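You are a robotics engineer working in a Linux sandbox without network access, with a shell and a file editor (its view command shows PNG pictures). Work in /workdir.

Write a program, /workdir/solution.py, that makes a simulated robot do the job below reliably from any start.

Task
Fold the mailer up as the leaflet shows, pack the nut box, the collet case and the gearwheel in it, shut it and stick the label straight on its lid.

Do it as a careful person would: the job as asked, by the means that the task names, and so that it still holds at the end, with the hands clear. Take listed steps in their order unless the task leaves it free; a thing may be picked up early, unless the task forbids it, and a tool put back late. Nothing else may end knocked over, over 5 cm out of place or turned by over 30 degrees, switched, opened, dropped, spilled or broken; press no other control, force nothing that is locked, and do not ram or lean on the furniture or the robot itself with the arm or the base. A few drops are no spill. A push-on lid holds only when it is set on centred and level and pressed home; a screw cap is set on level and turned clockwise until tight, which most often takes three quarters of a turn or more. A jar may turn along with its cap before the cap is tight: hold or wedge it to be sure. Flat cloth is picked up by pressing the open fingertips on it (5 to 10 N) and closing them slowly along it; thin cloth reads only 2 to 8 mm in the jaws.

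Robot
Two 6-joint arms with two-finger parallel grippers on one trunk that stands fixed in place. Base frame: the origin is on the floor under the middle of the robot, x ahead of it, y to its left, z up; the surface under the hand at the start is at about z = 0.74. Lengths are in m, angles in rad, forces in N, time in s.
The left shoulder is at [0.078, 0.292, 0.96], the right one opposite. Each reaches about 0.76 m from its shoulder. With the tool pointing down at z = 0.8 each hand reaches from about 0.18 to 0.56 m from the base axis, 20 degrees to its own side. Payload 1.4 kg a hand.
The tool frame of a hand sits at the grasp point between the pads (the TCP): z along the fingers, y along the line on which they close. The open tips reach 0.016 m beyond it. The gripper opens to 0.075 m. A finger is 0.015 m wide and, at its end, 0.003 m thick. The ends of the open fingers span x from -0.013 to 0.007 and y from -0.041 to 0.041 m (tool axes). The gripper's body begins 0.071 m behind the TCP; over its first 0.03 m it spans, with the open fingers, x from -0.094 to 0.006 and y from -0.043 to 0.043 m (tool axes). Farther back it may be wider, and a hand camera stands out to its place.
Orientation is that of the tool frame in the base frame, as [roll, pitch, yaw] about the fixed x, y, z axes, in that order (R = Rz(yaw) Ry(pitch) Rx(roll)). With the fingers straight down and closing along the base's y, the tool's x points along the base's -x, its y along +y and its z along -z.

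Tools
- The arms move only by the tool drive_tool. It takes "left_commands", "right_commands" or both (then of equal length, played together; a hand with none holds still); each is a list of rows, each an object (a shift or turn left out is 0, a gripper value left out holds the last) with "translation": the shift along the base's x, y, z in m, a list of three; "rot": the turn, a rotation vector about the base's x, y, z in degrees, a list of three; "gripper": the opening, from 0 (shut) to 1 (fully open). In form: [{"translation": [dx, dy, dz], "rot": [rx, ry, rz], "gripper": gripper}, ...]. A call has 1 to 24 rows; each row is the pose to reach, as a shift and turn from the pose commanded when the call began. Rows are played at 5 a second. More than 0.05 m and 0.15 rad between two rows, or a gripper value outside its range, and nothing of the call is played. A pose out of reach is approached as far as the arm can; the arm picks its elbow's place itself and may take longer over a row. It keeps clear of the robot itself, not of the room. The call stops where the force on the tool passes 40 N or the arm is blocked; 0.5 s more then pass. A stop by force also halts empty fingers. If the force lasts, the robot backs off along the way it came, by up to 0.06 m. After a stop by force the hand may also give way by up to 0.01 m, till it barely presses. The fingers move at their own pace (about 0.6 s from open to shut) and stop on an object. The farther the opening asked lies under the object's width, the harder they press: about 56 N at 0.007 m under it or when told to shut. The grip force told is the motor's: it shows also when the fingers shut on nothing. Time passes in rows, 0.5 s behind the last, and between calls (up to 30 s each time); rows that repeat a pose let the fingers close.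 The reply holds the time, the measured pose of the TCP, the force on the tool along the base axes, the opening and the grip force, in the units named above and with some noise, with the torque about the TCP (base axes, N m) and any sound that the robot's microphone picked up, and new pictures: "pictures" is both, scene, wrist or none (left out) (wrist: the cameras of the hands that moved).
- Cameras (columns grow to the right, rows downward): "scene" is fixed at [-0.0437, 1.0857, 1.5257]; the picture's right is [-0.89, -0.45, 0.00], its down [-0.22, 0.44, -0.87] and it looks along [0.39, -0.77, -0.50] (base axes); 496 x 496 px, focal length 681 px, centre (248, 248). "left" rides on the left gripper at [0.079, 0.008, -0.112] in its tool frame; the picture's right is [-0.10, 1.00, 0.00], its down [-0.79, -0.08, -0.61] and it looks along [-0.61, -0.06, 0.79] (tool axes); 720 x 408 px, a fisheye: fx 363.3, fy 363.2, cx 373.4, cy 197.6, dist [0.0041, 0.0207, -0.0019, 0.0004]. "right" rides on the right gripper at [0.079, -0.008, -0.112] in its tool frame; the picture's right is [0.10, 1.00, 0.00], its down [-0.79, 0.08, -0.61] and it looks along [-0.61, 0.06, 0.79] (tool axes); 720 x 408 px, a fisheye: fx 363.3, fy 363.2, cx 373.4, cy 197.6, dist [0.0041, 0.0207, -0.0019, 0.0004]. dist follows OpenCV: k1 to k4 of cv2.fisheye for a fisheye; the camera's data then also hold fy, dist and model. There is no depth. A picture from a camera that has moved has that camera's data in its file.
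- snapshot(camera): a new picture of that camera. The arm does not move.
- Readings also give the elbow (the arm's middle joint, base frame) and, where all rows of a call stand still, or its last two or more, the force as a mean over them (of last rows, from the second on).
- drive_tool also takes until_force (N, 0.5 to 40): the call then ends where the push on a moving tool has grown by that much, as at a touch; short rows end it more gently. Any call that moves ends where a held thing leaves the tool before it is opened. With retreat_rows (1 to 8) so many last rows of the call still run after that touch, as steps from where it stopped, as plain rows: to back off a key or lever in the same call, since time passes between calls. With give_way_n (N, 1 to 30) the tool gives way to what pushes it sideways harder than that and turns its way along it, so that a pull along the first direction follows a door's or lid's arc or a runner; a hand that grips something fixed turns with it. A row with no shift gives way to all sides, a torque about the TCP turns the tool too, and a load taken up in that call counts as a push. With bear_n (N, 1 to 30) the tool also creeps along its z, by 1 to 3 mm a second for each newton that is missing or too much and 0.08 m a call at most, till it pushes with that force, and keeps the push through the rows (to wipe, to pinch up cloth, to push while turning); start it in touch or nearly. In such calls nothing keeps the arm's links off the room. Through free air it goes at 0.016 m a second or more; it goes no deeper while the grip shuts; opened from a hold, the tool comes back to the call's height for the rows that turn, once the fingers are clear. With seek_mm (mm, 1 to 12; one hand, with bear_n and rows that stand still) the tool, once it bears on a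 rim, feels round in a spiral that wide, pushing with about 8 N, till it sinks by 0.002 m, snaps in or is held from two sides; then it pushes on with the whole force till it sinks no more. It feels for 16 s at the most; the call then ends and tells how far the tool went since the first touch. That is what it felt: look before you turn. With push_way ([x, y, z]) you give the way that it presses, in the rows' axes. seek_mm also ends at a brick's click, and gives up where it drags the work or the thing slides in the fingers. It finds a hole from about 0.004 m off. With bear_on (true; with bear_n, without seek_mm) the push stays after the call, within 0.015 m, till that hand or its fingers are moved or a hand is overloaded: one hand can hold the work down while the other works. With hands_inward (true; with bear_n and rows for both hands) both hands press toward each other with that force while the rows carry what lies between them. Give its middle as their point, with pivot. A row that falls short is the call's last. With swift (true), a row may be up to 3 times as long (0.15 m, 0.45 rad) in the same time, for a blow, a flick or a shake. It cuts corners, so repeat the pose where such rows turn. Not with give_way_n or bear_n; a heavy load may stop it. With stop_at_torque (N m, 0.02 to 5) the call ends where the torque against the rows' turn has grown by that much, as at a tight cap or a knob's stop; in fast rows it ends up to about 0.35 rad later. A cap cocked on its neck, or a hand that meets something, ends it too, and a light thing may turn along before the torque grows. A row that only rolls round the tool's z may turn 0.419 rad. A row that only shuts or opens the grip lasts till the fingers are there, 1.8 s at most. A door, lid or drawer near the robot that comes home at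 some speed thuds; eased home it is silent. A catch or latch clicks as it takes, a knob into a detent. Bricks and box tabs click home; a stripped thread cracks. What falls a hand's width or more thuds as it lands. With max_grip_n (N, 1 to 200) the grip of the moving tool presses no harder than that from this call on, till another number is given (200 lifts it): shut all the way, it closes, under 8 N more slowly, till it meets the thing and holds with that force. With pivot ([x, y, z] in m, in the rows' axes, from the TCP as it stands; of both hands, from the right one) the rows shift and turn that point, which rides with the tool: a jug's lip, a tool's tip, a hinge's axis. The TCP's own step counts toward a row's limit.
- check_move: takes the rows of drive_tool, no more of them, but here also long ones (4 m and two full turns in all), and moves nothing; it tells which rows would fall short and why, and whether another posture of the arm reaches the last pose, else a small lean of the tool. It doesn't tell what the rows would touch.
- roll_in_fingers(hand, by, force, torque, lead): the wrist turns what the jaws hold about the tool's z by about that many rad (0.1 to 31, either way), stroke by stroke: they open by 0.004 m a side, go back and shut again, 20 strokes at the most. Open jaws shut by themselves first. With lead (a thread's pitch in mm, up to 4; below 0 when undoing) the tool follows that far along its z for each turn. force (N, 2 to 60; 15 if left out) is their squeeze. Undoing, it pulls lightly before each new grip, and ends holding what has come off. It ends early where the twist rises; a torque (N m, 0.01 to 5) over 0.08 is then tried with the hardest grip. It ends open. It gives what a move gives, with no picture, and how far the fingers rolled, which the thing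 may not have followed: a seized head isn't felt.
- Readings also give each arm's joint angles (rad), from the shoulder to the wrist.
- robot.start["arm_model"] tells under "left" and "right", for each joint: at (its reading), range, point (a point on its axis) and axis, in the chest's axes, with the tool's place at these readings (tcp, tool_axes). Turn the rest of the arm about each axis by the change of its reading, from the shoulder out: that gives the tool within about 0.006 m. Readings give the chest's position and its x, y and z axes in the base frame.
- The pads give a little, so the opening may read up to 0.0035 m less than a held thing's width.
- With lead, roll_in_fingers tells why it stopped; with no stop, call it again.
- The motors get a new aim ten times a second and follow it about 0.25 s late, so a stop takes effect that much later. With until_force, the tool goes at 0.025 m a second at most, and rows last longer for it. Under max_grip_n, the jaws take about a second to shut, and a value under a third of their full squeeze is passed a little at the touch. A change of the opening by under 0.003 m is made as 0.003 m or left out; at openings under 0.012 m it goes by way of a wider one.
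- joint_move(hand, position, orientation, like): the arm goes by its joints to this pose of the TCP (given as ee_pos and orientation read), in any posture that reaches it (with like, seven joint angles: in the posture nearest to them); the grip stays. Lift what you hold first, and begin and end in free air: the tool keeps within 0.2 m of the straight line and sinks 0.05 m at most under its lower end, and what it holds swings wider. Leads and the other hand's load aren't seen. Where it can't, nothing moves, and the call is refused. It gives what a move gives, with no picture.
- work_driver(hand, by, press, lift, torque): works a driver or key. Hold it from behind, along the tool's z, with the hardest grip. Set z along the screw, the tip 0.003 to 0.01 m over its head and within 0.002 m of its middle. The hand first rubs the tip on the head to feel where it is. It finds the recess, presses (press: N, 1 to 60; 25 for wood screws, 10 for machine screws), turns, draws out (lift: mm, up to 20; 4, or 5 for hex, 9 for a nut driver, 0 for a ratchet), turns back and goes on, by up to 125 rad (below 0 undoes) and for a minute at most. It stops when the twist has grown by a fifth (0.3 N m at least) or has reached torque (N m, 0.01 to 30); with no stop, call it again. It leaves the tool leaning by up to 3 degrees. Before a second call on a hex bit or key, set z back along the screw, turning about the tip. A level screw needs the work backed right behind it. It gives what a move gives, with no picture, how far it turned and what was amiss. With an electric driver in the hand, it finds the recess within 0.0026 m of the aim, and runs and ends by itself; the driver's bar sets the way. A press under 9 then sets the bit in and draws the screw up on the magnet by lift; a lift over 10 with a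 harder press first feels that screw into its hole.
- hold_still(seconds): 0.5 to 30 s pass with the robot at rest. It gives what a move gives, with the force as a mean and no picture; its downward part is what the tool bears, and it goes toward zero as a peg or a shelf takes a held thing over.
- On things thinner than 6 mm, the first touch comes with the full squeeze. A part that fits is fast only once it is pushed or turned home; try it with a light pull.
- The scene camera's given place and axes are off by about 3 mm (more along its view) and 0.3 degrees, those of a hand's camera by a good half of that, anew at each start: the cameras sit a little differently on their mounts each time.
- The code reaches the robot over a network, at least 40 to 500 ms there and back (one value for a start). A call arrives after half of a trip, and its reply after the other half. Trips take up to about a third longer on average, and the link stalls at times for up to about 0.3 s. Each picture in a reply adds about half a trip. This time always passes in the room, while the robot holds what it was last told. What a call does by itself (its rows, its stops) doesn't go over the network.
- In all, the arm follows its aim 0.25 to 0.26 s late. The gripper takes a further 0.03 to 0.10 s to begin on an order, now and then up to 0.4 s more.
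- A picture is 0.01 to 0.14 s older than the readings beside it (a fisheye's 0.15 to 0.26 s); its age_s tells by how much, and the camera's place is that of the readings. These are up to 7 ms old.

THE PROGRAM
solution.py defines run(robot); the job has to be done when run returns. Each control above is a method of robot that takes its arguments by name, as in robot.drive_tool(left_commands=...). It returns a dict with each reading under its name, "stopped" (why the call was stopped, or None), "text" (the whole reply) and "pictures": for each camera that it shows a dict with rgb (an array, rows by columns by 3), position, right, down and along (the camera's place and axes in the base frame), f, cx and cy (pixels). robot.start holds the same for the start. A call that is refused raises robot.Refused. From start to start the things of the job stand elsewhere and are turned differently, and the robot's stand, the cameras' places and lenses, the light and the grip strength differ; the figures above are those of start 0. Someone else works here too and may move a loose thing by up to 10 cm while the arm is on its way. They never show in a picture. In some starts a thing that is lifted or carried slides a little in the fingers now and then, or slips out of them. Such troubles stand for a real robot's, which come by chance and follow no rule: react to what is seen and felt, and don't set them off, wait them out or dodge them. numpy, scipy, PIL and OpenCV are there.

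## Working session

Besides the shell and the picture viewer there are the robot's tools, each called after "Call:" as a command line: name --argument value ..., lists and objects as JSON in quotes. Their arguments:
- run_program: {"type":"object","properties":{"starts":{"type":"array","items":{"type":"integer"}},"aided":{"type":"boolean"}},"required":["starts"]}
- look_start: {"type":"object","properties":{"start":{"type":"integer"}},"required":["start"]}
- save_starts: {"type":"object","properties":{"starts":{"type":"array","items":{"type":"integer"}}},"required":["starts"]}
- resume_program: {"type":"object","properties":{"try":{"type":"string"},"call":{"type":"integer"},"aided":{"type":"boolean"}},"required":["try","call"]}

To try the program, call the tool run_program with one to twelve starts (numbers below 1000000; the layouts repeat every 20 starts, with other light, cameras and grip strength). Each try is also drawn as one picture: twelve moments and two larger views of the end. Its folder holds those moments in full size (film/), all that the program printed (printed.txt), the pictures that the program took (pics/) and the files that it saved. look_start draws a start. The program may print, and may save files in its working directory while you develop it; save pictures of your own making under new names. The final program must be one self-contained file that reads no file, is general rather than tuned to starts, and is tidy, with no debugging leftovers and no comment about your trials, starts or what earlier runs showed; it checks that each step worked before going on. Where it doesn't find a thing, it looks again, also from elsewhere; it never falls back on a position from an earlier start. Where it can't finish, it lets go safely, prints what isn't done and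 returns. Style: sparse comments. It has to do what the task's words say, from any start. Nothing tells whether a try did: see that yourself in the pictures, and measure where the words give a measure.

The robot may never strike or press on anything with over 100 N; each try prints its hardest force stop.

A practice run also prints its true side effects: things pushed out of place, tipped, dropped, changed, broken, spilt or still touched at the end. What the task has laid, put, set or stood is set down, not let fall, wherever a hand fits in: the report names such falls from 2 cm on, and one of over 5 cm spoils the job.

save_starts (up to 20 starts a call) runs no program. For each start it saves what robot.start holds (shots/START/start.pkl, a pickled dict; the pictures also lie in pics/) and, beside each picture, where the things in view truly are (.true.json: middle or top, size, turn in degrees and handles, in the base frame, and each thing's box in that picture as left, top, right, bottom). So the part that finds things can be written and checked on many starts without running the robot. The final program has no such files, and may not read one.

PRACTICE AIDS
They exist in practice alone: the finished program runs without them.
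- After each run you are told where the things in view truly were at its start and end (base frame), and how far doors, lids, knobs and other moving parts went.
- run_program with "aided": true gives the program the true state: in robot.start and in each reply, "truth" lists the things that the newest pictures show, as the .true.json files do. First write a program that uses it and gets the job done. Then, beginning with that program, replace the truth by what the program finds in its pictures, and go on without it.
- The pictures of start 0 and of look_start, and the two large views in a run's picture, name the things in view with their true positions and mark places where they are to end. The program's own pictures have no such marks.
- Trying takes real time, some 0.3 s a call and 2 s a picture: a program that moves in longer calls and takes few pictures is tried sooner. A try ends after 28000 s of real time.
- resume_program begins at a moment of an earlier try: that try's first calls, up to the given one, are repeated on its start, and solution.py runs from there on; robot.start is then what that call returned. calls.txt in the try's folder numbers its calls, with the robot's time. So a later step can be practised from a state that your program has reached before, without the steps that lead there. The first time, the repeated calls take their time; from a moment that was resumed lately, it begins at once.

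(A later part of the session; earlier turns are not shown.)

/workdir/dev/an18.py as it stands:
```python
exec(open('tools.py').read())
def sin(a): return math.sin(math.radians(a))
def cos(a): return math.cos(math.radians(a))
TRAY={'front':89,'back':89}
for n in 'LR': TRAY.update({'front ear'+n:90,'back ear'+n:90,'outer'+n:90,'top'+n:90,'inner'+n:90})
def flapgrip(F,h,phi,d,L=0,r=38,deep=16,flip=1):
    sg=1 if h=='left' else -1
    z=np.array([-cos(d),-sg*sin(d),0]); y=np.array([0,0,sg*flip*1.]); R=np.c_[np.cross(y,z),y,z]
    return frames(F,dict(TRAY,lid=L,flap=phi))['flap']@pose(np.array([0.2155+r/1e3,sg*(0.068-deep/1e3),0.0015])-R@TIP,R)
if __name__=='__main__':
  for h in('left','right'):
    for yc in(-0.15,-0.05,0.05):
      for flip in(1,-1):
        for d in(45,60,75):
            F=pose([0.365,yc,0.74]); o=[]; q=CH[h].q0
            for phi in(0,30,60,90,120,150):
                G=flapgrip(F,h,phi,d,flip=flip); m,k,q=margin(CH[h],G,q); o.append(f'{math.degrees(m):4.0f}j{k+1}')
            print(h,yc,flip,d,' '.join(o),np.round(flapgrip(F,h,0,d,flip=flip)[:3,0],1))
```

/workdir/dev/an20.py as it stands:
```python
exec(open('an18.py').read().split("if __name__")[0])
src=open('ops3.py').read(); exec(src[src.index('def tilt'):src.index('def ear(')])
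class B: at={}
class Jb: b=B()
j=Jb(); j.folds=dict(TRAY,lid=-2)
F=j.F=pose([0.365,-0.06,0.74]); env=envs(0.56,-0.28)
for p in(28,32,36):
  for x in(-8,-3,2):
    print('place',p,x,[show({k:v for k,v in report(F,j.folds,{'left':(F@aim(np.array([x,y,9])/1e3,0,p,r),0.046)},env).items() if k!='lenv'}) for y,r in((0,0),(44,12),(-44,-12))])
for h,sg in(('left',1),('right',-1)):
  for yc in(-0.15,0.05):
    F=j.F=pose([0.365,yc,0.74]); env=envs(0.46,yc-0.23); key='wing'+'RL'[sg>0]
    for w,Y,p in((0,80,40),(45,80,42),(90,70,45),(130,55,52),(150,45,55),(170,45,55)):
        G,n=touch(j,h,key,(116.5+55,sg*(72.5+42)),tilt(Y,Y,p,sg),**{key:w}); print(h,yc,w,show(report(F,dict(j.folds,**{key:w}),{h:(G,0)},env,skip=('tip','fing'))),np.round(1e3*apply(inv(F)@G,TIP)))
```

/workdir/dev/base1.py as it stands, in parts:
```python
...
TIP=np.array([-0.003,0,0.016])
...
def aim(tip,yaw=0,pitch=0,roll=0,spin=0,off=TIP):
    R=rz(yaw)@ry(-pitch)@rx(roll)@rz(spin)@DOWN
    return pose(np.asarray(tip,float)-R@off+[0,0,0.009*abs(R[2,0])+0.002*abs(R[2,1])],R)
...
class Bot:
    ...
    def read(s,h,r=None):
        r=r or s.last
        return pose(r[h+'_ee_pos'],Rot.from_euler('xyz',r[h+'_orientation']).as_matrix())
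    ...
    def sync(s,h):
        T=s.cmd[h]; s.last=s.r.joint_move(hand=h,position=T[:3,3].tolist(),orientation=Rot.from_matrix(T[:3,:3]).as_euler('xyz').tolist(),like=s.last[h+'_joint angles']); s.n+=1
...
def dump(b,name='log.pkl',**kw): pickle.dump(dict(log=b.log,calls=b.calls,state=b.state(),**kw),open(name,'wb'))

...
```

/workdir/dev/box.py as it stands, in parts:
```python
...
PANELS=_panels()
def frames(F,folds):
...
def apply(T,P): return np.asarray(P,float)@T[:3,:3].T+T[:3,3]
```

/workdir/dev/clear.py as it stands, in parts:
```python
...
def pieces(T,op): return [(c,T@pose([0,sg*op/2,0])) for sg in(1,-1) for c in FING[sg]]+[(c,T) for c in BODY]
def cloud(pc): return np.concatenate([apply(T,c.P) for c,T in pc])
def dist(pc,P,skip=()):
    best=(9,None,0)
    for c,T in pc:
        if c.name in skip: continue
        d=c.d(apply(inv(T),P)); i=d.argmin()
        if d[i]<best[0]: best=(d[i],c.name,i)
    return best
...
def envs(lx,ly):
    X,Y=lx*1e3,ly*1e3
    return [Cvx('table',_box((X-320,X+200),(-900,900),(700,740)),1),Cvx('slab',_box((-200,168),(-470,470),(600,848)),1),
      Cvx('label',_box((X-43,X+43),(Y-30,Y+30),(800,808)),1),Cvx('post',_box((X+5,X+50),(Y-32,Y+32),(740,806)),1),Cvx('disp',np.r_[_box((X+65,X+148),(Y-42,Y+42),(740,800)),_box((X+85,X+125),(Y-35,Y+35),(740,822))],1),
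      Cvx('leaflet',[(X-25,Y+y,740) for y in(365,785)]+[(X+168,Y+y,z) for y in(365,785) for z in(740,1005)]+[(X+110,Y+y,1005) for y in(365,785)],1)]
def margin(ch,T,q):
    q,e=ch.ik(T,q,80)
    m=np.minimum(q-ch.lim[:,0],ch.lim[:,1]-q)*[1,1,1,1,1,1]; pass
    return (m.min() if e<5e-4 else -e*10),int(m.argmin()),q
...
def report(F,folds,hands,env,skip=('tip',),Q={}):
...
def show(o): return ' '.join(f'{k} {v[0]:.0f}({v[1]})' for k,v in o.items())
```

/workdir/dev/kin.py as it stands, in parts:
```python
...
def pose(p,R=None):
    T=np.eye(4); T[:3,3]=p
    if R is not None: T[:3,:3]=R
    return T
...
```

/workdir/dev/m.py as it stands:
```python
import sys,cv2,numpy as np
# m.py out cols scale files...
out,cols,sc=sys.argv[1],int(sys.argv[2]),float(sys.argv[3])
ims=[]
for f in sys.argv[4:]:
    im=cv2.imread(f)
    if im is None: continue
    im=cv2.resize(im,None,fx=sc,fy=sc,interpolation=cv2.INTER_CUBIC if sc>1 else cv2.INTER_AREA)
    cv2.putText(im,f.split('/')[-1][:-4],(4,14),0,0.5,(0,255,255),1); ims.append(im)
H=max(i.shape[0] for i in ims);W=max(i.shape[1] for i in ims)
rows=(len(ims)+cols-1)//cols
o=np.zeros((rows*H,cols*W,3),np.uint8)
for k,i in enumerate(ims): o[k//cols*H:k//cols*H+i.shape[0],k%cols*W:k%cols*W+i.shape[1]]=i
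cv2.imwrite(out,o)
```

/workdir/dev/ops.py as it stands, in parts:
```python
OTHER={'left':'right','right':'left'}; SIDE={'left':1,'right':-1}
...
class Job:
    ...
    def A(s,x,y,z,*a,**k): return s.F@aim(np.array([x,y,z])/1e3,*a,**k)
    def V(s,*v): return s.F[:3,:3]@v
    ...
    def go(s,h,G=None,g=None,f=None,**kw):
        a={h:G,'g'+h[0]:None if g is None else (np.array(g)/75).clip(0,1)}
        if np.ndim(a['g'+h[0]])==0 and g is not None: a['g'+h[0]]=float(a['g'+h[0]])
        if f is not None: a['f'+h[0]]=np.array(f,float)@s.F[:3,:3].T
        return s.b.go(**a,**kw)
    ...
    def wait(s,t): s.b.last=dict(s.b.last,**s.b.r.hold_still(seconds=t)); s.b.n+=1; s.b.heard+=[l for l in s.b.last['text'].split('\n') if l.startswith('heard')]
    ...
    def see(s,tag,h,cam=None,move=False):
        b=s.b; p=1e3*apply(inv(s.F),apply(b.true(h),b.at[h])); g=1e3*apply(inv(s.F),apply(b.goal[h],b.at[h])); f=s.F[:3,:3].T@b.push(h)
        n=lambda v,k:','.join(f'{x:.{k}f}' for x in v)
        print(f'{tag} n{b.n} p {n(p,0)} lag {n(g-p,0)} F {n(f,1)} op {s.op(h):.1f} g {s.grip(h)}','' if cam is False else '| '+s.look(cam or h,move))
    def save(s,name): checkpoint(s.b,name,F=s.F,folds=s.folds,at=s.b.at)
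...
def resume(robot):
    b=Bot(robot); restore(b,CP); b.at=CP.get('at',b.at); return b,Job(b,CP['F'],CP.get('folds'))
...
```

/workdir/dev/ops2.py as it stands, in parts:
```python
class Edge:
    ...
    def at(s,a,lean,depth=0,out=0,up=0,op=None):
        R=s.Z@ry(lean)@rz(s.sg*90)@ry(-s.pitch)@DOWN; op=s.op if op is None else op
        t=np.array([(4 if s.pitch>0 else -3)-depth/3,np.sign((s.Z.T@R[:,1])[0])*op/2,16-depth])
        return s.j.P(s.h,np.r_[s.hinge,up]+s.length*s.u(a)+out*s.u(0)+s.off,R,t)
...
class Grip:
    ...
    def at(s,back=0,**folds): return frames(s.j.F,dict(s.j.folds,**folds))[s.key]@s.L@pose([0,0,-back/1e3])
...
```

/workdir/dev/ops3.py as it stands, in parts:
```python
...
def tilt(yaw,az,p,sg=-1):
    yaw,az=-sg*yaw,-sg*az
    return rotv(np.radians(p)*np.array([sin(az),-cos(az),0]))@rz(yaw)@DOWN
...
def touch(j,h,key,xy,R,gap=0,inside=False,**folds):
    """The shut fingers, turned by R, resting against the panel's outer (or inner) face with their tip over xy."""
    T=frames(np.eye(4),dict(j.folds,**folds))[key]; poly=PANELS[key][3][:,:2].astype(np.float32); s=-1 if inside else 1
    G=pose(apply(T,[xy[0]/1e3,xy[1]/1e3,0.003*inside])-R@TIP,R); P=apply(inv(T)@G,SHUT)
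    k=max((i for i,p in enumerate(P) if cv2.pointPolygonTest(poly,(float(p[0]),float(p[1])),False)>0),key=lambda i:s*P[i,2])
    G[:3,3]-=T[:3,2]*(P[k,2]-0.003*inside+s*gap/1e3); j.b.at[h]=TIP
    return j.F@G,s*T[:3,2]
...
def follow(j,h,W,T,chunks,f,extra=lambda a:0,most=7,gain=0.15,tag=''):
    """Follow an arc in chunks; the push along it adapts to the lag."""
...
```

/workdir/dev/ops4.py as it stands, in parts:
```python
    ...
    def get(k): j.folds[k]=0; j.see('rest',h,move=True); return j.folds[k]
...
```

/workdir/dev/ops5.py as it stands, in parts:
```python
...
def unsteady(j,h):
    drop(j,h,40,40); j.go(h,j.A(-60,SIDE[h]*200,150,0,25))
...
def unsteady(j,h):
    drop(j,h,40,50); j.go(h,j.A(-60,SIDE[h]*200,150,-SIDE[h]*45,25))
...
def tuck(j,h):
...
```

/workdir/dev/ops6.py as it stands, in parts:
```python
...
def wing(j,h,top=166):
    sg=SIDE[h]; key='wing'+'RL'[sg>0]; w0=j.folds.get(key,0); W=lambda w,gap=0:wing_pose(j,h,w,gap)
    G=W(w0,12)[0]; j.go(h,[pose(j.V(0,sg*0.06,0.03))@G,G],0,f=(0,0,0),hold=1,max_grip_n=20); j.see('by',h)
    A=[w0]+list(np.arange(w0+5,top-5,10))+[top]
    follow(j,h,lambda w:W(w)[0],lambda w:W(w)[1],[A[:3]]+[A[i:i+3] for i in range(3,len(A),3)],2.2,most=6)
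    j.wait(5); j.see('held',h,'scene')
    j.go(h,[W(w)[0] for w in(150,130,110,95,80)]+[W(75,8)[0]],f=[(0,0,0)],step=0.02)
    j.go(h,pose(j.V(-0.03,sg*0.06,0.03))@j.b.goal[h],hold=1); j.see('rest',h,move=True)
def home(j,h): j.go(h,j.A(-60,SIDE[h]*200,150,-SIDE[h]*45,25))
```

Call:
resume_program --try "082_start9" --call 428 --aided true

```text
start 9: the program crashed; ended at 790 s after 60 calls; force stops 0; side effects: spares box front is still touched; picture: runs/088_start9/film.png
truly, at the start (base frame, m): mailer middle [0.38, -0.086, 0.741], turned -84.0 degrees; nut box middle [0.446, 0.284, 0.748], turned 22.0 degrees; mailer inside top [0.384, -0.085, 0.743], turned -84.0 degrees; collet case middle [0.367, 0.377, 0.748], turned -94.0 degrees; gearwheel middle [0.304, 0.219, 0.748], turned -131.0 degrees; label middle [0.56, -0.28, 0.806], turned -90.0 degrees; mailer left inner wall middle [0.36, 0.1, 0.741], turned to -0.0 degrees (shut 90.0, open 0.0); mailer front wall middle [0.296, -0.095, 0.741], turned to 0.0 degrees (shut 90.0, open 0.0); mailer left wall top middle [0.364, 0.065, 0.741], turned to -0.0 degrees (shut 90.0, open 0.0); mailer left front ear middle [0.287, 0.007, 0.741], turned to -0.0 degrees (shut 90.0, open 0.0); mailer left outer wall middle [0.367, 0.03, 0.741], turned to -0.0 degrees (shut 90.0, open 0.0); mailer right front ear middle [0.308, -0.197, 0.741], turned to -0.0 degrees (shut 90.0, open 0.0); mailer left back ear middle [0.451, 0.025, 0.741], turned to 0.0 degrees (shut 90.0, open 0.0); mailer right outer wall middle [0.392, -0.201, 0.741], turned to -0.0 degrees (shut 90.0, open 0.0); mailer back wall middle [0.463, -0.077, 0.741], turned to -0.0 degrees (shut 90.0, open 0.0); leaflet middle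 [0.634, 0.293, 0.873], turned -91.0 degrees
truly, at the end (base frame, m): mailer middle [0.396, -0.07, 0.742], turned -76.0 degrees; nut box middle [0.406, -0.113, 0.752], turned 9.0 degrees; mailer inside top [0.399, -0.069, 0.743], turned -76.0 degrees; collet case middle [0.384, -0.03, 0.751], turned -162.0 degrees; gearwheel middle [0.398, -0.067, 0.752], turned -48.0 degrees; label middle [0.56, -0.28, 0.806], turned -90.0 degrees; mailer left wall top middle [0.375, 0.008, 0.807], turned to 88.8 degrees (shut 90.0, open 0.0); mailer left inner wall middle [0.376, 0.004, 0.775], turned to 90.6 degrees (shut 90.0, open 0.0); mailer left outer wall middle [0.375, 0.011, 0.774], turned to 89.6 degrees (shut 90.0, open 0.0); mailer front wall middle [0.346, -0.082, 0.774], turned to 90.3 degrees (shut 90.0, open 0.0); mailer left lid wing middle [0.406, 0.009, 0.857], turned to 86.2 degrees (shut 90.0, open 0.0); mailer back wall middle [0.446, -0.057, 0.774], turned to 89.3 degrees (shut 90.0, open 0.0); mailer lid middle [0.448, -0.056, 0.856], turned to -1.2 degrees (shut 90.0, open 0.0); mailer tuck flap middle [0.421, -0.063, 0.908], turned to 88.4 degrees (shut 90.0, open 0.0); mailer right inner wall middle [0.415, -0.143, 0.776], turned to 97.5 degrees (shut 90.0, open 0.0); mailer right wall top middle [0.416, -0.147, 0.807], turned to 81.8 degrees (shut 90.0, open 0.0)
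truly, parts that move: mailer left inner wall turns from 90 (shut) to 0 (open) degrees: -0 at the start, -0 to 90.6 on the way, 90.6 at the end; mailer front wall turns from 90 (shut) to 0 (open) degrees: 0 at the start, 0 to 90.7 on the way, 90.3 at the end; mailer left wall top turns from 90 (shut) to 0 (open) degrees: -0 at the start, -0 to 89 on the way, 88.8 at the end; mailer left front ear turns from 90 (shut) to 0 (open) degrees: -0 at the start, -0 to 89.4 on the way, 89.4 at the end; mailer left outer wall turns from 90 (shut) to 0 (open) degrees: -0 at the start, -0 to 89.6 on the way, 89.6 at the end; mailer right front ear turns from 90 (shut) to 0 (open) degrees: -0 at the start, -0 to 89.5 on the way, 89.5 at the end; mailer left back ear turns from 90 (shut) to 0 (open) degrees: 0 at the start, 0 to 0 on the way, 0 at the end; mailer right outer wall turns from 90 (shut) to 0 (open) degrees: -0 at the start, -0 to 89.6 on the way, 89.6 at the end
 lag 6,0,4 F -1.5,0.9,1.2 op 0.0 g 39.1 
 44 lag 6.1 f 2.2 n467 p 36,106,102 lag -8,-1,-1 F -1.8,-1.9,-0.4 op 0.0 g 38.5 
 44 lag 3.7 f 2.7 n468 p 34,105,102 lag -5,-0,-1 F -2.1,-1.8,-0.2 op 0.0 g 39.2 
 74 lag -1.6 f 2.5 n469 p 16,86,104 lag -1,2,-5 F -0.7,-3.1,-0.8 op 0.0 g 38.4 
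 104 lag -1.3 f 2.3 n470 p 15,65,104 lag -1,1,-4 F 0.8,-3.6,-1.1 op 0.0 g 39.6 
 134 lag -2.1 f 2.0 n471 p 26,51,105 lag -4,-1,-3 F 1.5,-3.4,-1.1 op 0.0 g 38.5 
 166 lag -4.8 f 1.3 n472 p 30,43,103 lag -6,-2,-2 F 1.8,-3.0,-1.4 op 0.0 g 38.0 
held n473 p 30,43,103 lag -6,-2,-2 F 1.9,-3.0,-1.4 op 0.0 g 38.8 | M [0.394, -0.07, 0.741] 15 0 flap 88 lid -3 wingL 147
rest n476 p -10,154,129 lag -2,1,0 F -0.3,1.9,0.8 op 0.0 g 38.4 | M [0.394, -0.07, 0.741] 15 0 wingL 86 wingR 15
at n485 p -51,46,56 lag -0,-1,1 F 0.1,-0.3,-0.2 op 39.9 g 0.1 
steady n487 p -52,46,55 lag 1,-1,2 F 0.2,0.4,-7.3 op 2.7 g 21.4 | M [0.396, -0.07, 0.742] 14 0 flap 88 wingL 86 wingR 16
  marginal right [ 0.4785 -0.2468  0.8887] 0.0058
Traceback (most recent call last):
  File "solution.py", line 845, in run
    home(j,'right'); steady(j,'right'); wing(j,'left'); unsteady(j,'right'); home(j,'left'); steady(j,'left'); wing(j,'right'); unsteady(j,'left'); home(j,'right'); j.save('r'); tuck(j,'left'); j.save('t')
                                                                                                               ~~~~^^^^^^^^^^^
  File "solution.py", line 831, in wing
    G=W(w0,12)[0]; j.go(h,[pose(j.V(0,sg*0.06,0.03))@G,G],0,f=(0,0,0),hold=1,max_grip_n=20); j.see('by',h)
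                   ~~~~^^^^^^^^^^^^^^^^^^^^^^^^^^^^^^^^^^^^^^^^^^^^^^^^^^^^^^^^^^^^^^^^^^^^
  File "solution.py", line 297, in go
    return s.b.go(**a,**kw)
           ~~~~~~^^^^^^^^^^
  File "solution.py", line 188, in go
    return s.path(P,g,**kw)
           ~~~~~~^^^^^^^^^^
  File "solution.py", line 196, in path
    T[h],q[h]=s.tocmd(h,P[h][k],q[h],s.f[h]); s.goal[h]=P[h][k]
              ~~~~~~~^^^^^^^^^^^^^^^^^^^^^^^
  File "solution.py", line 173, in tocmd
    if e>8e-3: raise RuntimeError(f'unreachable {h} {G[:3,3]} {e:.3f} {q}')
               ^^^^^^^^^^^^^^^^^^^^^^^^^^^^^^^^^^^^^^^^^^^^^^^^^^^^^^^^^^^^
RuntimeError: unreachable right [ 0.4975 -0.2388  0.8851] 0.075 [-0.0827  1.3391  0.2063  1.5359  0.7243 -1.2098]
```

```bash
cd /workdir/dev; ./pr 160 | head -32; ls ../runs/088_start9/pics | tail -30 | tr '\n' ' '
```

```text
/workdir/runs/088_start9/
at n433 p 51,98,131 lag -1,-0,-3 F 0.4,-1.0,-1.1 op 49.6 g 0.1 | M [0.376, -0.063, 0.741] 3 0 wingR 15
wing held n436 p 50,99,127 lag -0,-1,1 F -0.0,0.1,-4.7 op 2.4 g 21.4 | M [0.375, -0.063, 0.742] 3 0 wingR 15
by n438 p 87,0,205 lag 1,-0,-2 F 0.3,0.1,-0.9 | M [0.375, -0.063, 0.742] 3 0 wingR 15
 16 lag 1.9 f 2.1 n440 p 57,0,204 lag -3,-0,2 F -2.5,-0.2,0.7 
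 46 lag 6.5 f 3.1 n441 p 37,3,200 lag -11,-3,1 F -3.9,-0.8,0.9 
 46 lag 5.5 f 3.9 n442 p 36,3,200 lag -9,-3,1 F -4.5,-1.0,0.1 
 76 lag 16.9 f 5.0 n443 p 28,5,195 lag -19,-5,-13 F -3.1,0.1,-4.7 
 76 lag 5.4 f 5.0 n444 p 18,-0,186 lag -8,0,-4 F -2.5,0.2,-4.7 
 106 lag -2.0 f 4.7 n445 p 13,-4,157 lag -7,4,-0 F -0.6,0.2,-3.2 
 136 lag -3.0 f 4.2 n446 p 27,-5,140 lag -10,5,-6 F 1.6,1.0,-3.2 
 168 lag -10.7 f 2.6 n447 p 51,-5,135 lag -14,5,-14 F 3.9,2.0,-3.1 
held n448 p 51,-5,135 lag -14,5,-14 F 3.7,1.9,-3.0 | M [0.393, -0.07, 0.742] 15 0 flap 150 wingL -10 wingR 15
rest n451 p -69,-31,191 lag -0,1,-0 F -0.0,-0.0,-0.0 | M [0.394, -0.07, 0.742] 15 0 flap 88 wingL -11 wingR 15
free n455 p 59,144,164 lag 1,-0,3 F -0.1,0.8,1.2 op 40.5 g 0.1 | M [0.393, -0.07, 0.741] 15 0 flap 88 wingR 15
CHECKPOINT q 456
at n460 p -51,-46,58 lag -1,1,-1 F -0.1,0.8,-0.6 op 39.9 g 0.1 
steady n462 p -52,-47,55 lag 1,2,2 F 0.2,0.5,-7.3 op 2.7 g 21.3 | M [0.394, -0.07, 0.741] 15 0 flap 88 wingR 15
by n464 p 75,111,109 lag 0,-1,-0 F 0.1,-0.3,-0.2 | M [0.394, -0.07, 0.741] 15 0 wingR 15
 14 lag -6.2 f 1.3 n466 p 43,111,103 lag 6,0,4 F -1.5,0.9,1.2 
 44 lag 6.1 f 2.2 n467 p 36,106,102 lag -8,-1,-1 F -1.8,-1.9,-0.4 
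 44 lag 3.7 f 2.7 n468 p 34,105,102 lag -5,-0,-1 F -2.1,-1.8,-0.2 
 74 lag -1.6 f 2.5 n469 p 16,86,104 lag -1,2,-5 F -0.7,-3.1,-0.8 
 104 lag -1.3 f 2.3 n470 p 15,65,104 lag -1,1,-4 F 0.8,-3.6,-1.1 
 134 lag -2.1 f 2.0 n471 p 26,51,105 lag -4,-1,-3 F 1.5,-3.4,-1.1 
 166 lag -4.8 f 1.3 n472 p 30,43,103 lag -6,-2,-2 F 1.8,-3.0,-1.4 
held n473 p 30,43,103 lag -6,-2,-2 F 1.9,-3.0,-1.4 | M [0.394, -0.07, 0.741] 15 0 flap 88 lid -3 wingL 147
rest n476 p -10,154,129 lag -2,1,0 F -0.3,1.9,0.8 | M [0.394, -0.07, 0.741] 15 0 wingL 86 wingR 15
at n485 p -51,46,56 lag -0,-1,1 F 0.1,-0.3,-0.2 op 39.9 g 0.1 
steady n487 p -52,46,55 lag 1,-1,2 F 0.2,0.4,-7.3 op 2.7 g 21.4 | M [0.396, -0.07, 0.742] 14 0 flap 88 wingL 86 wingR 16
 marginal right [0.4785 -0.2468 0.8887] 0.0058
Traceback (most recent call last):
480_left.json 480_left.png 486_left.json 486_left.png 489_left.json 489_left.png 491_right.json 491_right.png 501_scene.json 501_scene.png 504_right.json 504_right.png 508_left.json 508_left.png 515_right.json 515_right.png 517_left.json 517_left.png 526_scene.json 526_scene.png 529_left.json 529_left.png 540_left.json 540_left.png 
```

```bash
cd /workdir/runs/088_start9/pics; python3 ../../../dev/m.py /workdir/v/a.png 2 0.9 501_scene.png 526_scene.png 529_left.png 540_left.png
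```

```text
(no output)
```

View /workdir/v/a.png

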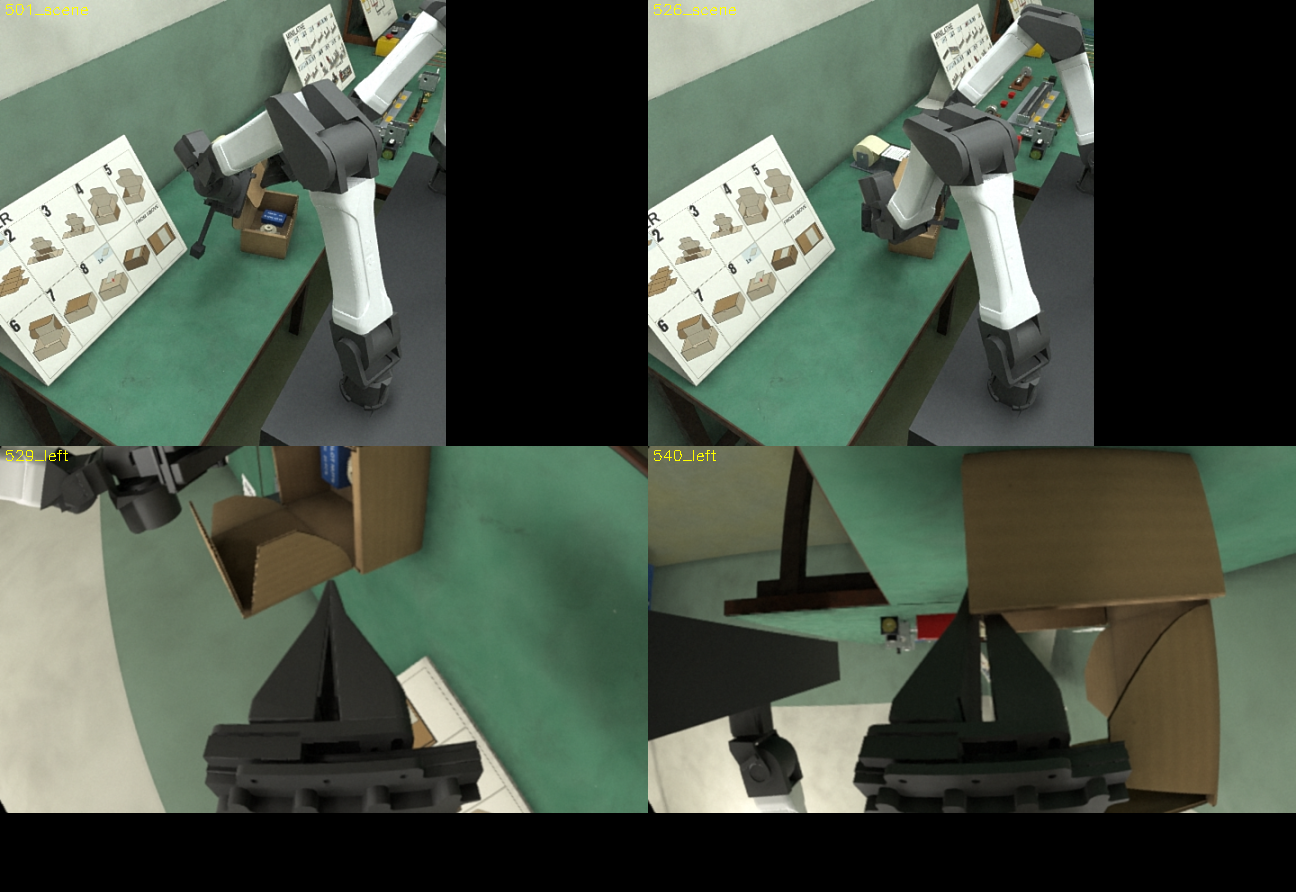

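```bash
cd /workdir/dev; cat > an23.py <<'E'
exec(open('an20.py').read().split("for p in(28")[0])
h,sg='left',1; key='wingL'
def ev(w,Y,p,sp,s,d,phi=84):
    R=tilt(Y+sp,Y,p,sg); worst=99; tag=''
    T=frames(np.eye(4),dict(TRAY,lid=-3,flap=phi,wingL=w))
    G=pose(apply(T[key],[(116.5+s)/1e3,(72.5+d)/1e3,-0.005])-R@TIP,R); pc=pieces(G,0)
    for k in('lid','flap','topL','front','wingL'):
        dd,nm,i=dist(pc,apply(T[k],GRID[k]),('tip',) if k=='wingL' else ())
        dd=dd*1e3-1.5+(5 if k in('wingL',) else 0)
        if dd<worst: worst,tag=dd,nm+'-'+k
    if worst<-8: return worst,tag
    for yc in(-0.15,0.15):
        F=pose([0.365,yc,0.74]); m,k,q=margin(CH[h],F@G,CH[h].q0); m=math.degrees(m)
        if m<worst: worst,tag=m,f'j{k+1}'
    dd,nm,i=dist([(envs(0.5,0)[1],np.eye(4))],cloud(pieces(F@G,0)))
    if dd*1e3<worst: worst,tag=dd*1e3,'slab'
    return worst,tag
for s,d in((24,30),(32,38)):
  for w in(160,):
    o=[(ev(w,Y,p,sp,s,d),Y,p,sp) for Y in(0,15,30,45,60,75) for p in(50,58,66,74) for sp in(-110,-90,-60,-30,0,30,60,90)]
    print(s,d,w,[(round(a[0][0]),a[0][1],*a[1:]) for a in sorted(o,reverse=True)[:14]])
E
time python3 an23.py
```

```text
24 30 160 [(12, 'tip-lid', 0, 66, 90), (10, 'tip-lid', 30, 66, -90), (9, 'tip-lid', 45, 74, -90), (9, 'tip-lid', 45, 66, -60), (9, 'tip-lid', 45, 74, -60), (9, 'tip-lid', 45, 66, -90), (8, 'rail-flap', 30, 66, -60), (8, 'fing2-flap', 75, 74, 0), (7, 'tip-lid', 45, 66, -110), (7, 'rail-flap', 45, 58, -90), (7, 'j3', 45, 66, 90), (7, 'tip-lid', 75, 74, 30), (7, 'root-flap', 45, 74, -30), (6, 'tip-lid', 45, 66, 60)]
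32 38 160 [(11, 'tip-lid', 45, 74, -60), (10, 'rail-flap', 0, 66, 90), (8, 'rail-flap', 45, 66, -90), (8, 'rail-flap', 45, 66, -60), (8, 'root-flap', 45, 66, 60), (8, 'rail-flap', 30, 66, -90), (8, 'rail-topL', 45, 74, -90), (8, 'root-flap', 60, 66, 60), (8, 'j6', 45, 74, -110), (7, 'rail-flap', 30, 66, -60), (7, 'tip-lid', 60, 74, 60), (7, 'j6', 45, 66, -110), (7, 'j3', 15, 66, 90), (6, 'j3', 15, 66, -60)]
real	0m4.804s
user	0m4.801s
sys	0m0.115s
```

```bash
cd /workdir/dev; cat >> ops6.py <<'E'
def wing_pose(j,h,w,gap=0):
    sg=SIDE[h]; key='wing'+'RL'[sg>0]; Y=np.interp(w,[0,60,100,145],[88,82,65,45]); R=tilt(Y-np.interp(w,[0,80],[30,75]),Y,np.interp(w,[0,70,130],[48,60,66]),sg)
    return touch(j,h,key,(116.5+np.interp(w,[0,60],[42,31]),sg*(72.5+37)),R,gap,**{key:w,'lid':np.interp(w,[0,20,90,130],[0,4,3,-2])})
def steady(j,h,to=None):
    sg=SIDE[h]; G=lambda z,d=0:j.A(-51.5,sg*45,z,-sg*90,48)@pose([0,0,-d/1e3]); j.b.at[h]=TIP
    j.go(h,[G(110,30),G(70,10)],40,f=(0,0,0),hold=1,max_grip_n=22); j.b.sync(h); j.go(h,G(50),hold=2); j.go(h,g=0,hold=5)
    if to is not None: j.F=to; j.go(h,G(52),hold=3,step=0.01,turn=0.05)
    j.go(h,G(50),f=(0,0,-8),hold=3); j.see('steady',h,move=True)
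E
cat > an22.py <<'E'
exec(open('an20.py').read().split("for p in(28")[0])
SIDE={'left':1,'right':-1}
exec(open('ops6.py').read())
for h,o in(('left','right'),('right','left')):
  for yc in(-0.15,0.05):
    F=j.F=pose([0.365,yc,0.74]); env=envs(0.46,yc-0.23); H=F@aim(np.array([-51.5,SIDE[o]*45,50])/1e3,-SIDE[o]*90,48)
    for w in(0,60,90,125,165):
        j.folds=dict(TRAY,flap=85); G,n=wing_pose(j,h,w)
        r=report(F,dict(j.folds,**{'wing'+h[0].upper():w}),{h:(G,0),o:(H,0.003)},env,skip=('tip','fing'))
        print(h,yc,w,show({k:v for k,v in r.items() if k[0]!=o[0]}))
E
python3 an22.py
cat > e19.py <<'E'
Job.quiet=[k for k in PANELS if k not in('lid','flap','wingL','wingR')]
def run(robot):
    b,j=resume(robot); C=pose([0.365,-0.06,0.74])
    try:
        home(j,'right'); steady(j,'right',C); wing(j,'left'); unsteady(j,'right'); home(j,'left'); steady(j,'left',C); wing(j,'right'); unsteady(j,'left'); home(j,'right'); j.save('r'); tuck(j,'left'); j.save('t')
    finally: dump(b)
E
./mk ../runs/088_start9/cp_q.pkl e19.py
```

```text
left -0.15 0 lbox 3(fing2-wingL) lenv 21(leaflet) lik 49(j5) hh 120(root)
left -0.15 60 lbox 17(fing2-wingL) lenv 23(leaflet) lik 46(j5) hh 107(tip)
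left -0.15 90 lbox 21(fing2-wingL) lenv 40(leaflet) lik 49(j3) hh 78(tip)
left -0.15 125 lbox 22(fing2-wingL) lenv 50(slab) lik 38(j4) hh 66(root)
left -0.15 165 lbox 3(rail-flap) lenv 55(leaflet) lik 38(j4) hh 57(cam)
left 0.05 0 lbox 3(fing2-wingL) lenv 21(leaflet) lik 40(j5) hh 120(root)
left 0.05 60 lbox 17(fing2-wingL) lenv 23(leaflet) lik 31(j5) hh 107(tip)
left 0.05 90 lbox 21(fing2-wingL) lenv 40(leaflet) lik 34(j5) hh 78(tip)
left 0.05 125 lbox 22(fing2-wingL) lenv 50(slab) lik 23(j3) hh 66(root)
left 0.05 165 lbox 3(rail-flap) lenv 55(leaflet) lik 22(j3) hh 57(cam)
right -0.15 0 rbox 3(fing2-wingR) renv 45(label) rik 27(j4) hh 100(root)
right -0.15 60 rbox 17(fing2-wingR) renv 31(label) rik 31(j5) hh 107(root)
right -0.15 90 rbox 21(fing2-wingR) renv 32(label) rik 26(j5) hh 104(root)
right -0.15 125 rbox 22(fing2-wingR) renv 39(label) rik 27(j3) hh 82(root)
right -0.15 165 rbox 3(rail-flap) renv 42(label) rik 22(j3) hh 65(root)
right 0.05 0 rbox 3(fing2-wingR) renv 45(label) rik 44(j5) hh 100(root)
right 0.05 60 rbox 17(fing2-wingR) renv 31(label) rik 38(j5) hh 107(root)
right 0.05 90 rbox 21(fing2-wingR) renv 32(label) rik 38(j3) hh 104(root)
right 0.05 125 rbox 22(fing2-wingR) renv 39(label) rik 30(j3) hh 82(root)
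right 0.05 165 rbox 3(rail-flap) renv 42(label) rik 29(j4) hh 65(root)
```

Call:
resume_program --try "088_start9" --call 456 --aided true

```text
start 9: the program ran to its end; ended at 841 s after 75 calls; force stops 0; side effects: spares box lid is still touched; spares box flap is still touched; picture: runs/089_start9/film.png
truly, at the start (base frame, m): mailer middle [0.38, -0.086, 0.741], turned -84.0 degrees; nut box middle [0.446, 0.284, 0.748], turned 22.0 degrees; mailer inside top [0.384, -0.085, 0.743], turned -84.0 degrees; collet case middle [0.367, 0.377, 0.748], turned -94.0 degrees; gearwheel middle [0.304, 0.219, 0.748], turned -131.0 degrees; label middle [0.56, -0.28, 0.806], turned -90.0 degrees; mailer left inner wall middle [0.36, 0.1, 0.741], turned to -0.0 degrees (shut 90.0, open 0.0); mailer front wall middle [0.296, -0.095, 0.741], turned to 0.0 degrees (shut 90.0, open 0.0); mailer left wall top middle [0.364, 0.065, 0.741], turned to -0.0 degrees (shut 90.0, open 0.0); mailer left front ear middle [0.287, 0.007, 0.741], turned to -0.0 degrees (shut 90.0, open 0.0); mailer left outer wall middle [0.367, 0.03, 0.741], turned to -0.0 degrees (shut 90.0, open 0.0); mailer right front ear middle [0.308, -0.197, 0.741], turned to -0.0 degrees (shut 90.0, open 0.0); mailer left back ear middle [0.451, 0.025, 0.741], turned to 0.0 degrees (shut 90.0, open 0.0); mailer right outer wall middle [0.392, -0.201, 0.741], turned to -0.0 degrees (shut 90.0, open 0.0); mailer back wall middle [0.463, -0.077, 0.741], turned to -0.0 degrees (shut 90.0, open 0.0); leaflet middle [0.634, 0.293, 0.873], turned -91.0 degrees
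truly, at the end (base frame, m): mailer middle [0.349, -0.062, 0.741], turned -88.0 degrees; nut box middle [0.352, -0.107, 0.751], turned -4.0 degrees; mailer inside top [0.353, -0.062, 0.743], turned -88.0 degrees; collet case middle [0.348, -0.02, 0.751], turned -174.0 degrees; gearwheel middle [0.353, -0.06, 0.751], turned -61.0 degrees; label middle [0.56, -0.28, 0.806], turned -90.0 degrees; mailer lid middle [0.383, -0.061, 0.854], turned to 17.7 degrees (shut 90.0, open 0.0); mailer tuck flap middle [0.34, -0.062, 0.892], turned to 89.2 degrees (shut 90.0, open 0.0); mailer left lid wing middle [0.359, 0.009, 0.846], turned to 94.2 degrees (shut 90.0, open 0.0); mailer left wall top middle [0.347, 0.018, 0.807], turned to 88.6 degrees (shut 90.0, open 0.0); mailer right lid wing middle [0.363, -0.132, 0.846], turned to 94.5 degrees (shut 90.0, open 0.0); mailer back wall middle [0.4, -0.061, 0.774], turned to 91.2 degrees (shut 90.0, open 0.0); mailer front wall middle [0.298, -0.064, 0.774], turned to 89.7 degrees (shut 90.0, open 0.0); mailer left inner wall middle [0.347, 0.014, 0.775], turned to 90.8 degrees (shut 90.0, open 0.0); mailer left outer wall middle [0.347, 0.021, 0.774], turned to 89.6 degrees (shut 90.0, open 0.0); mailer right wall top middle [0.352, -0.142, 0.807], turned to 81.7 degrees (shut 90.0, open 0.0)
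truly, parts that move: mailer left inner wall turns from 90 (shut) to 0 (open) degrees: -0 at the start, -0 to 90.8 on the way, 90.8 at the end; mailer front wall turns from 90 (shut) to 0 (open) degrees: 0 at the start, 0 to 91 on the way, 89.7 at the end; mailer left wall top turns from 90 (shut) to 0 (open) degrees: -0 at the start, -0 to 89 on the way, 88.6 at the end; mailer left front ear turns from 90 (shut) to 0 (open) degrees: -0 at the start, -0 to 89.4 on the way, 89.4 at the end; mailer left outer wall turns from 90 (shut) to 0 (open) degrees: -0 at the start, -0 to 89.6 on the way, 89.6 at the end; mailer right front ear turns from 90 (shut) to 0 (open) degrees: -0 at the start, -0 to 89.5 on the way, 89.5 at the end; mailer left back ear turns from 90 (shut) to 0 (open) degrees: 0 at the start, 0 to 89.5 on the way, 89.5 at the end; mailer right outer wall turns from 90 (shut) to 0 (open) degrees: -0 at the start, -0 to 89.6 on the way, 89.6 at the end
.741] -1 0 flap 88 wingL 94 wingR 15
steady n489 p -50,47,55 lag -2,-2,2 F -0.1,0.0,-7.6 op 2.7 g 21.7 | M [0.37, -0.059, 0.741] 0 0 flap 88 wingL 94 wingR 16
by n491 p 61,-114,108 lag -2,1,-2 F -0.0,0.7,-0.9 op 0.0 g 0.1 | M [0.37, -0.059, 0.742] 0 0 wingL 94 wingR 16
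 30 lag -8.6 f 0.9 n493 p 30,-105,100 lag 8,-4,2 F -1.0,-0.4,1.2 op 0.0 g 0.0 
 60 lag 4.2 f 1.6 n494 p 24,-99,96 lag -3,3,-0 F -0.1,2.8,-0.7 op 0.0 g 0.0 
 90 lag 0.2 f 1.6 n495 p 13,-77,95 lag 0,0,1 F 0.3,1.8,-0.0 op 0.0 g 0.1 
 120 lag 0.6 f 1.7 n496 p 20,-58,99 lag -1,1,-1 F 1.4,2.8,-0.5 op 0.0 g 0.0 
 150 lag -0.7 f 1.6 n497 p 33,-44,99 lag -2,2,-1 F 1.8,1.8,-0.6 op 0.0 g 0.0 
 166 lag -0.1 f 1.6 n498 p 40,-39,99 lag -0,1,-1 F 2.0,1.7,-0.9 op 0.0 g 0.0 
held n499 p 40,-39,99 lag -1,1,-1 F 1.9,1.6,-0.8 op 0.0 g 0.1 | M [0.37, -0.059, 0.741] 0 0 flap 88 lid -3 wingR 161
rest n502 p -13,-154,122 lag 3,-1,4 F -0.1,-1.6,1.5 op 0.0 g 0.1 | M [0.37, -0.059, 0.742] 0 0 flap 88 wingL 94 wingR 95
CHECKPOINT r 508
by n509 p 12,8,181 lag -0,-0,-0 F 0.1,-0.2,-0.2 op 71.7 g 0.1 | M [0.37, -0.059, 0.741] 0 0 flap 88 wingL 94 wingR 95
95 n511 p 1,10,153 lag -2,-2,4 F -0.0,0.2,-0.5 op 71.7 g 0.0 | M [0.37, -0.059, 0.741] 0 0 flap 109 lid 4 wingL 94 wingR 95
     M [0.37, -0.059, 0.741] 0 0 flap 109 lid 4 wingL 94 wingR 95
118 n514 p -5,11,119 lag -18,-3,-4 F -2.0,-1.5,-2.1 op 54.7 g 18.5 | M [0.367, -0.059, 0.741] 1 0 flap 114 wingL 94 wingR 95
     M [0.367, -0.059, 0.741] 1 0 flap 114 wingL 94 wingR 95
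52 n517 p -19,10,95 lag -17,-2,-9 F -1.8,-1.6,-3.3 op 52.7 g 16.7 | M [0.365, -0.06, 0.741] 1 0 flap 119 lid 21 wingL 94 wingR 95
     M [0.365, -0.06, 0.741] 1 0 flap 119 lid 21 wingL 94 wingR 95
65 n520 p -24,9,78 lag -18,-1,-13 F -1.9,-1.2,-3.7 op 50.7 g 16.3 | M [0.364, -0.061, 0.741] 1 0 flap 123 lid 33 wingL 94 wingR 94
     M [0.364, -0.061, 0.741] 1 0 flap 123 lid 33 wingL 94 wingR 94
CHECKPOINT s 522
shut n523 p 26,7,103 lag -33,1,-37 F 1.8,-7.9,-14.4 op 73.1 g 3.0 | M [0.363, -0.061, 0.742] 1 0 flap 89 lid 23 wingL 94 wingR 94
     M [0.363, -0.061, 0.742] 1 0 flap 89 lid 23 wingL 94 wingR 94
press n526 p 25,8,102 lag -31,0,-34 F 2.2,-7.7,-18.7 op 73.1 g 3.5 | M [0.363, -0.061, 0.742] 1 0 flap 89 lid 23 wingL 94 wingR 94
     M [0.363, -0.061, 0.742] 1 0 flap 89 lid 23 wingL 94 wingR 94
off n529 p 15,5,107 lag -20,3,-9 F -3.1,0.5,0.5 op 72.8 g 1.5 | M [0.349, -0.062, 0.741] 2 0 flap 89 lid 18 wingL 94 wingR 94
     M [0.349, -0.062, 0.741] 2 0 flap 89 lid 18 wingL 94 wingR 94
CHECKPOINT t 531
```

```bash
cd /workdir/dev; cat >> ops6.py <<'E'
def lid_pose(j,h,L,gap=0,y=30):
    Y=np.interp(L,[0,50,90],[90,88,80]); return touch(j,h,'lid',(116.5+np.interp(L,[0,40],[78,86]),SIDE[h]*y),tilt(Y,Y,np.interp(L,[0,60,90],[52,42,30]),SIDE[h]),gap,lid=L)
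def nose_pose(j,h,L,a,gap=0):
    return touch(j,h,'flap',(215.5+36,SIDE[h]*15),tilt(35,35,np.interp(L+a,[110,160],[42,55]),SIDE[h]),gap,lid=L,flap=a)
def tuck(j,h):
    b=j.b; o=OTHER[h]; a0=j.folds['flap']; L0=j.folds.get('lid',0)
    G=lid_pose(j,h,L0,12)[0]; j.go(h,[pose(j.V(0,SIDE[h]*0.06,0.04))@G,G],0,f=(0,0,0),hold=1,max_grip_n=20); b.sync(h); j.see('by',h)
    follow(j,h,lambda L:lid_pose(j,h,L)[0],lambda L:lid_pose(j,h,L)[1],[[L0,5,10],[20,30,38]],1.2,most=3); j.see('lid',h,move=True)
    G=nose_pose(j,o,38,a0,10)[0]; j.go(o,[pose(j.V(-0.04,SIDE[o]*0.04,0.03))@G,G],0,f=(0,0,0),hold=1,max_grip_n=20); b.sync(o); j.see('by',o)
    follow(j,o,lambda a:nose_pose(j,o,38,a)[0],lambda a:nose_pose(j,o,38,a)[1],[[a0,100,110,118]],1.3,most=3); j.see('nose',o,move=True)
    for A in([42,46,50],[54,58,62],[66]):
        P={h:[lid_pose(j,h,L) for L in A],o:[nose_pose(j,o,L,np.interp(L,[50,66],[118,111])) for L in A]}
        b.go(**{k:[p[0] for p in v] for k,v in P.items()},**{'f'+k[0]:[j.V(*p[1])*1.3 for p in v] for k,v in P.items()},step=0.004,hold=1); j.see(f'{A[-1]}',o); j.see('  ',h,False)
    j.go(o,pose(j.V(-0.05,SIDE[o]*0.03,0.03))@b.goal[o],f=(0,0,0),ramp=1)
    follow(j,h,lambda L:lid_pose(j,h,L)[0],lambda L:lid_pose(j,h,L)[1],[[70,75,80],[85,90]],2,most=6); j.see('down',o)
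    j.go(h,lid_pose(j,h,90)[0],f=(0,0,-8),hold=4); j.wait(4); j.see('press',h,False); j.see('',o)
    j.go(h,lid_pose(j,h,90,40)[0],f=(0,0,0),ramp=1,hold=2); j.see('off',o); j.wait(20); j.see('later',o,move=True)
E
cat > e19.py <<'E'
Job.quiet=[k for k in PANELS if k not in('lid','flap','wingL','wingR')]
def run(robot):
    b,j=resume(robot); C=pose([0.365,-0.06,0.74])
    try:
        tuck(j,'left'); j.save('t')
    finally: dump(b)
E
./mk ../runs/089_start9/cp_r.pkl e19.py
```

```text
(no output)
```

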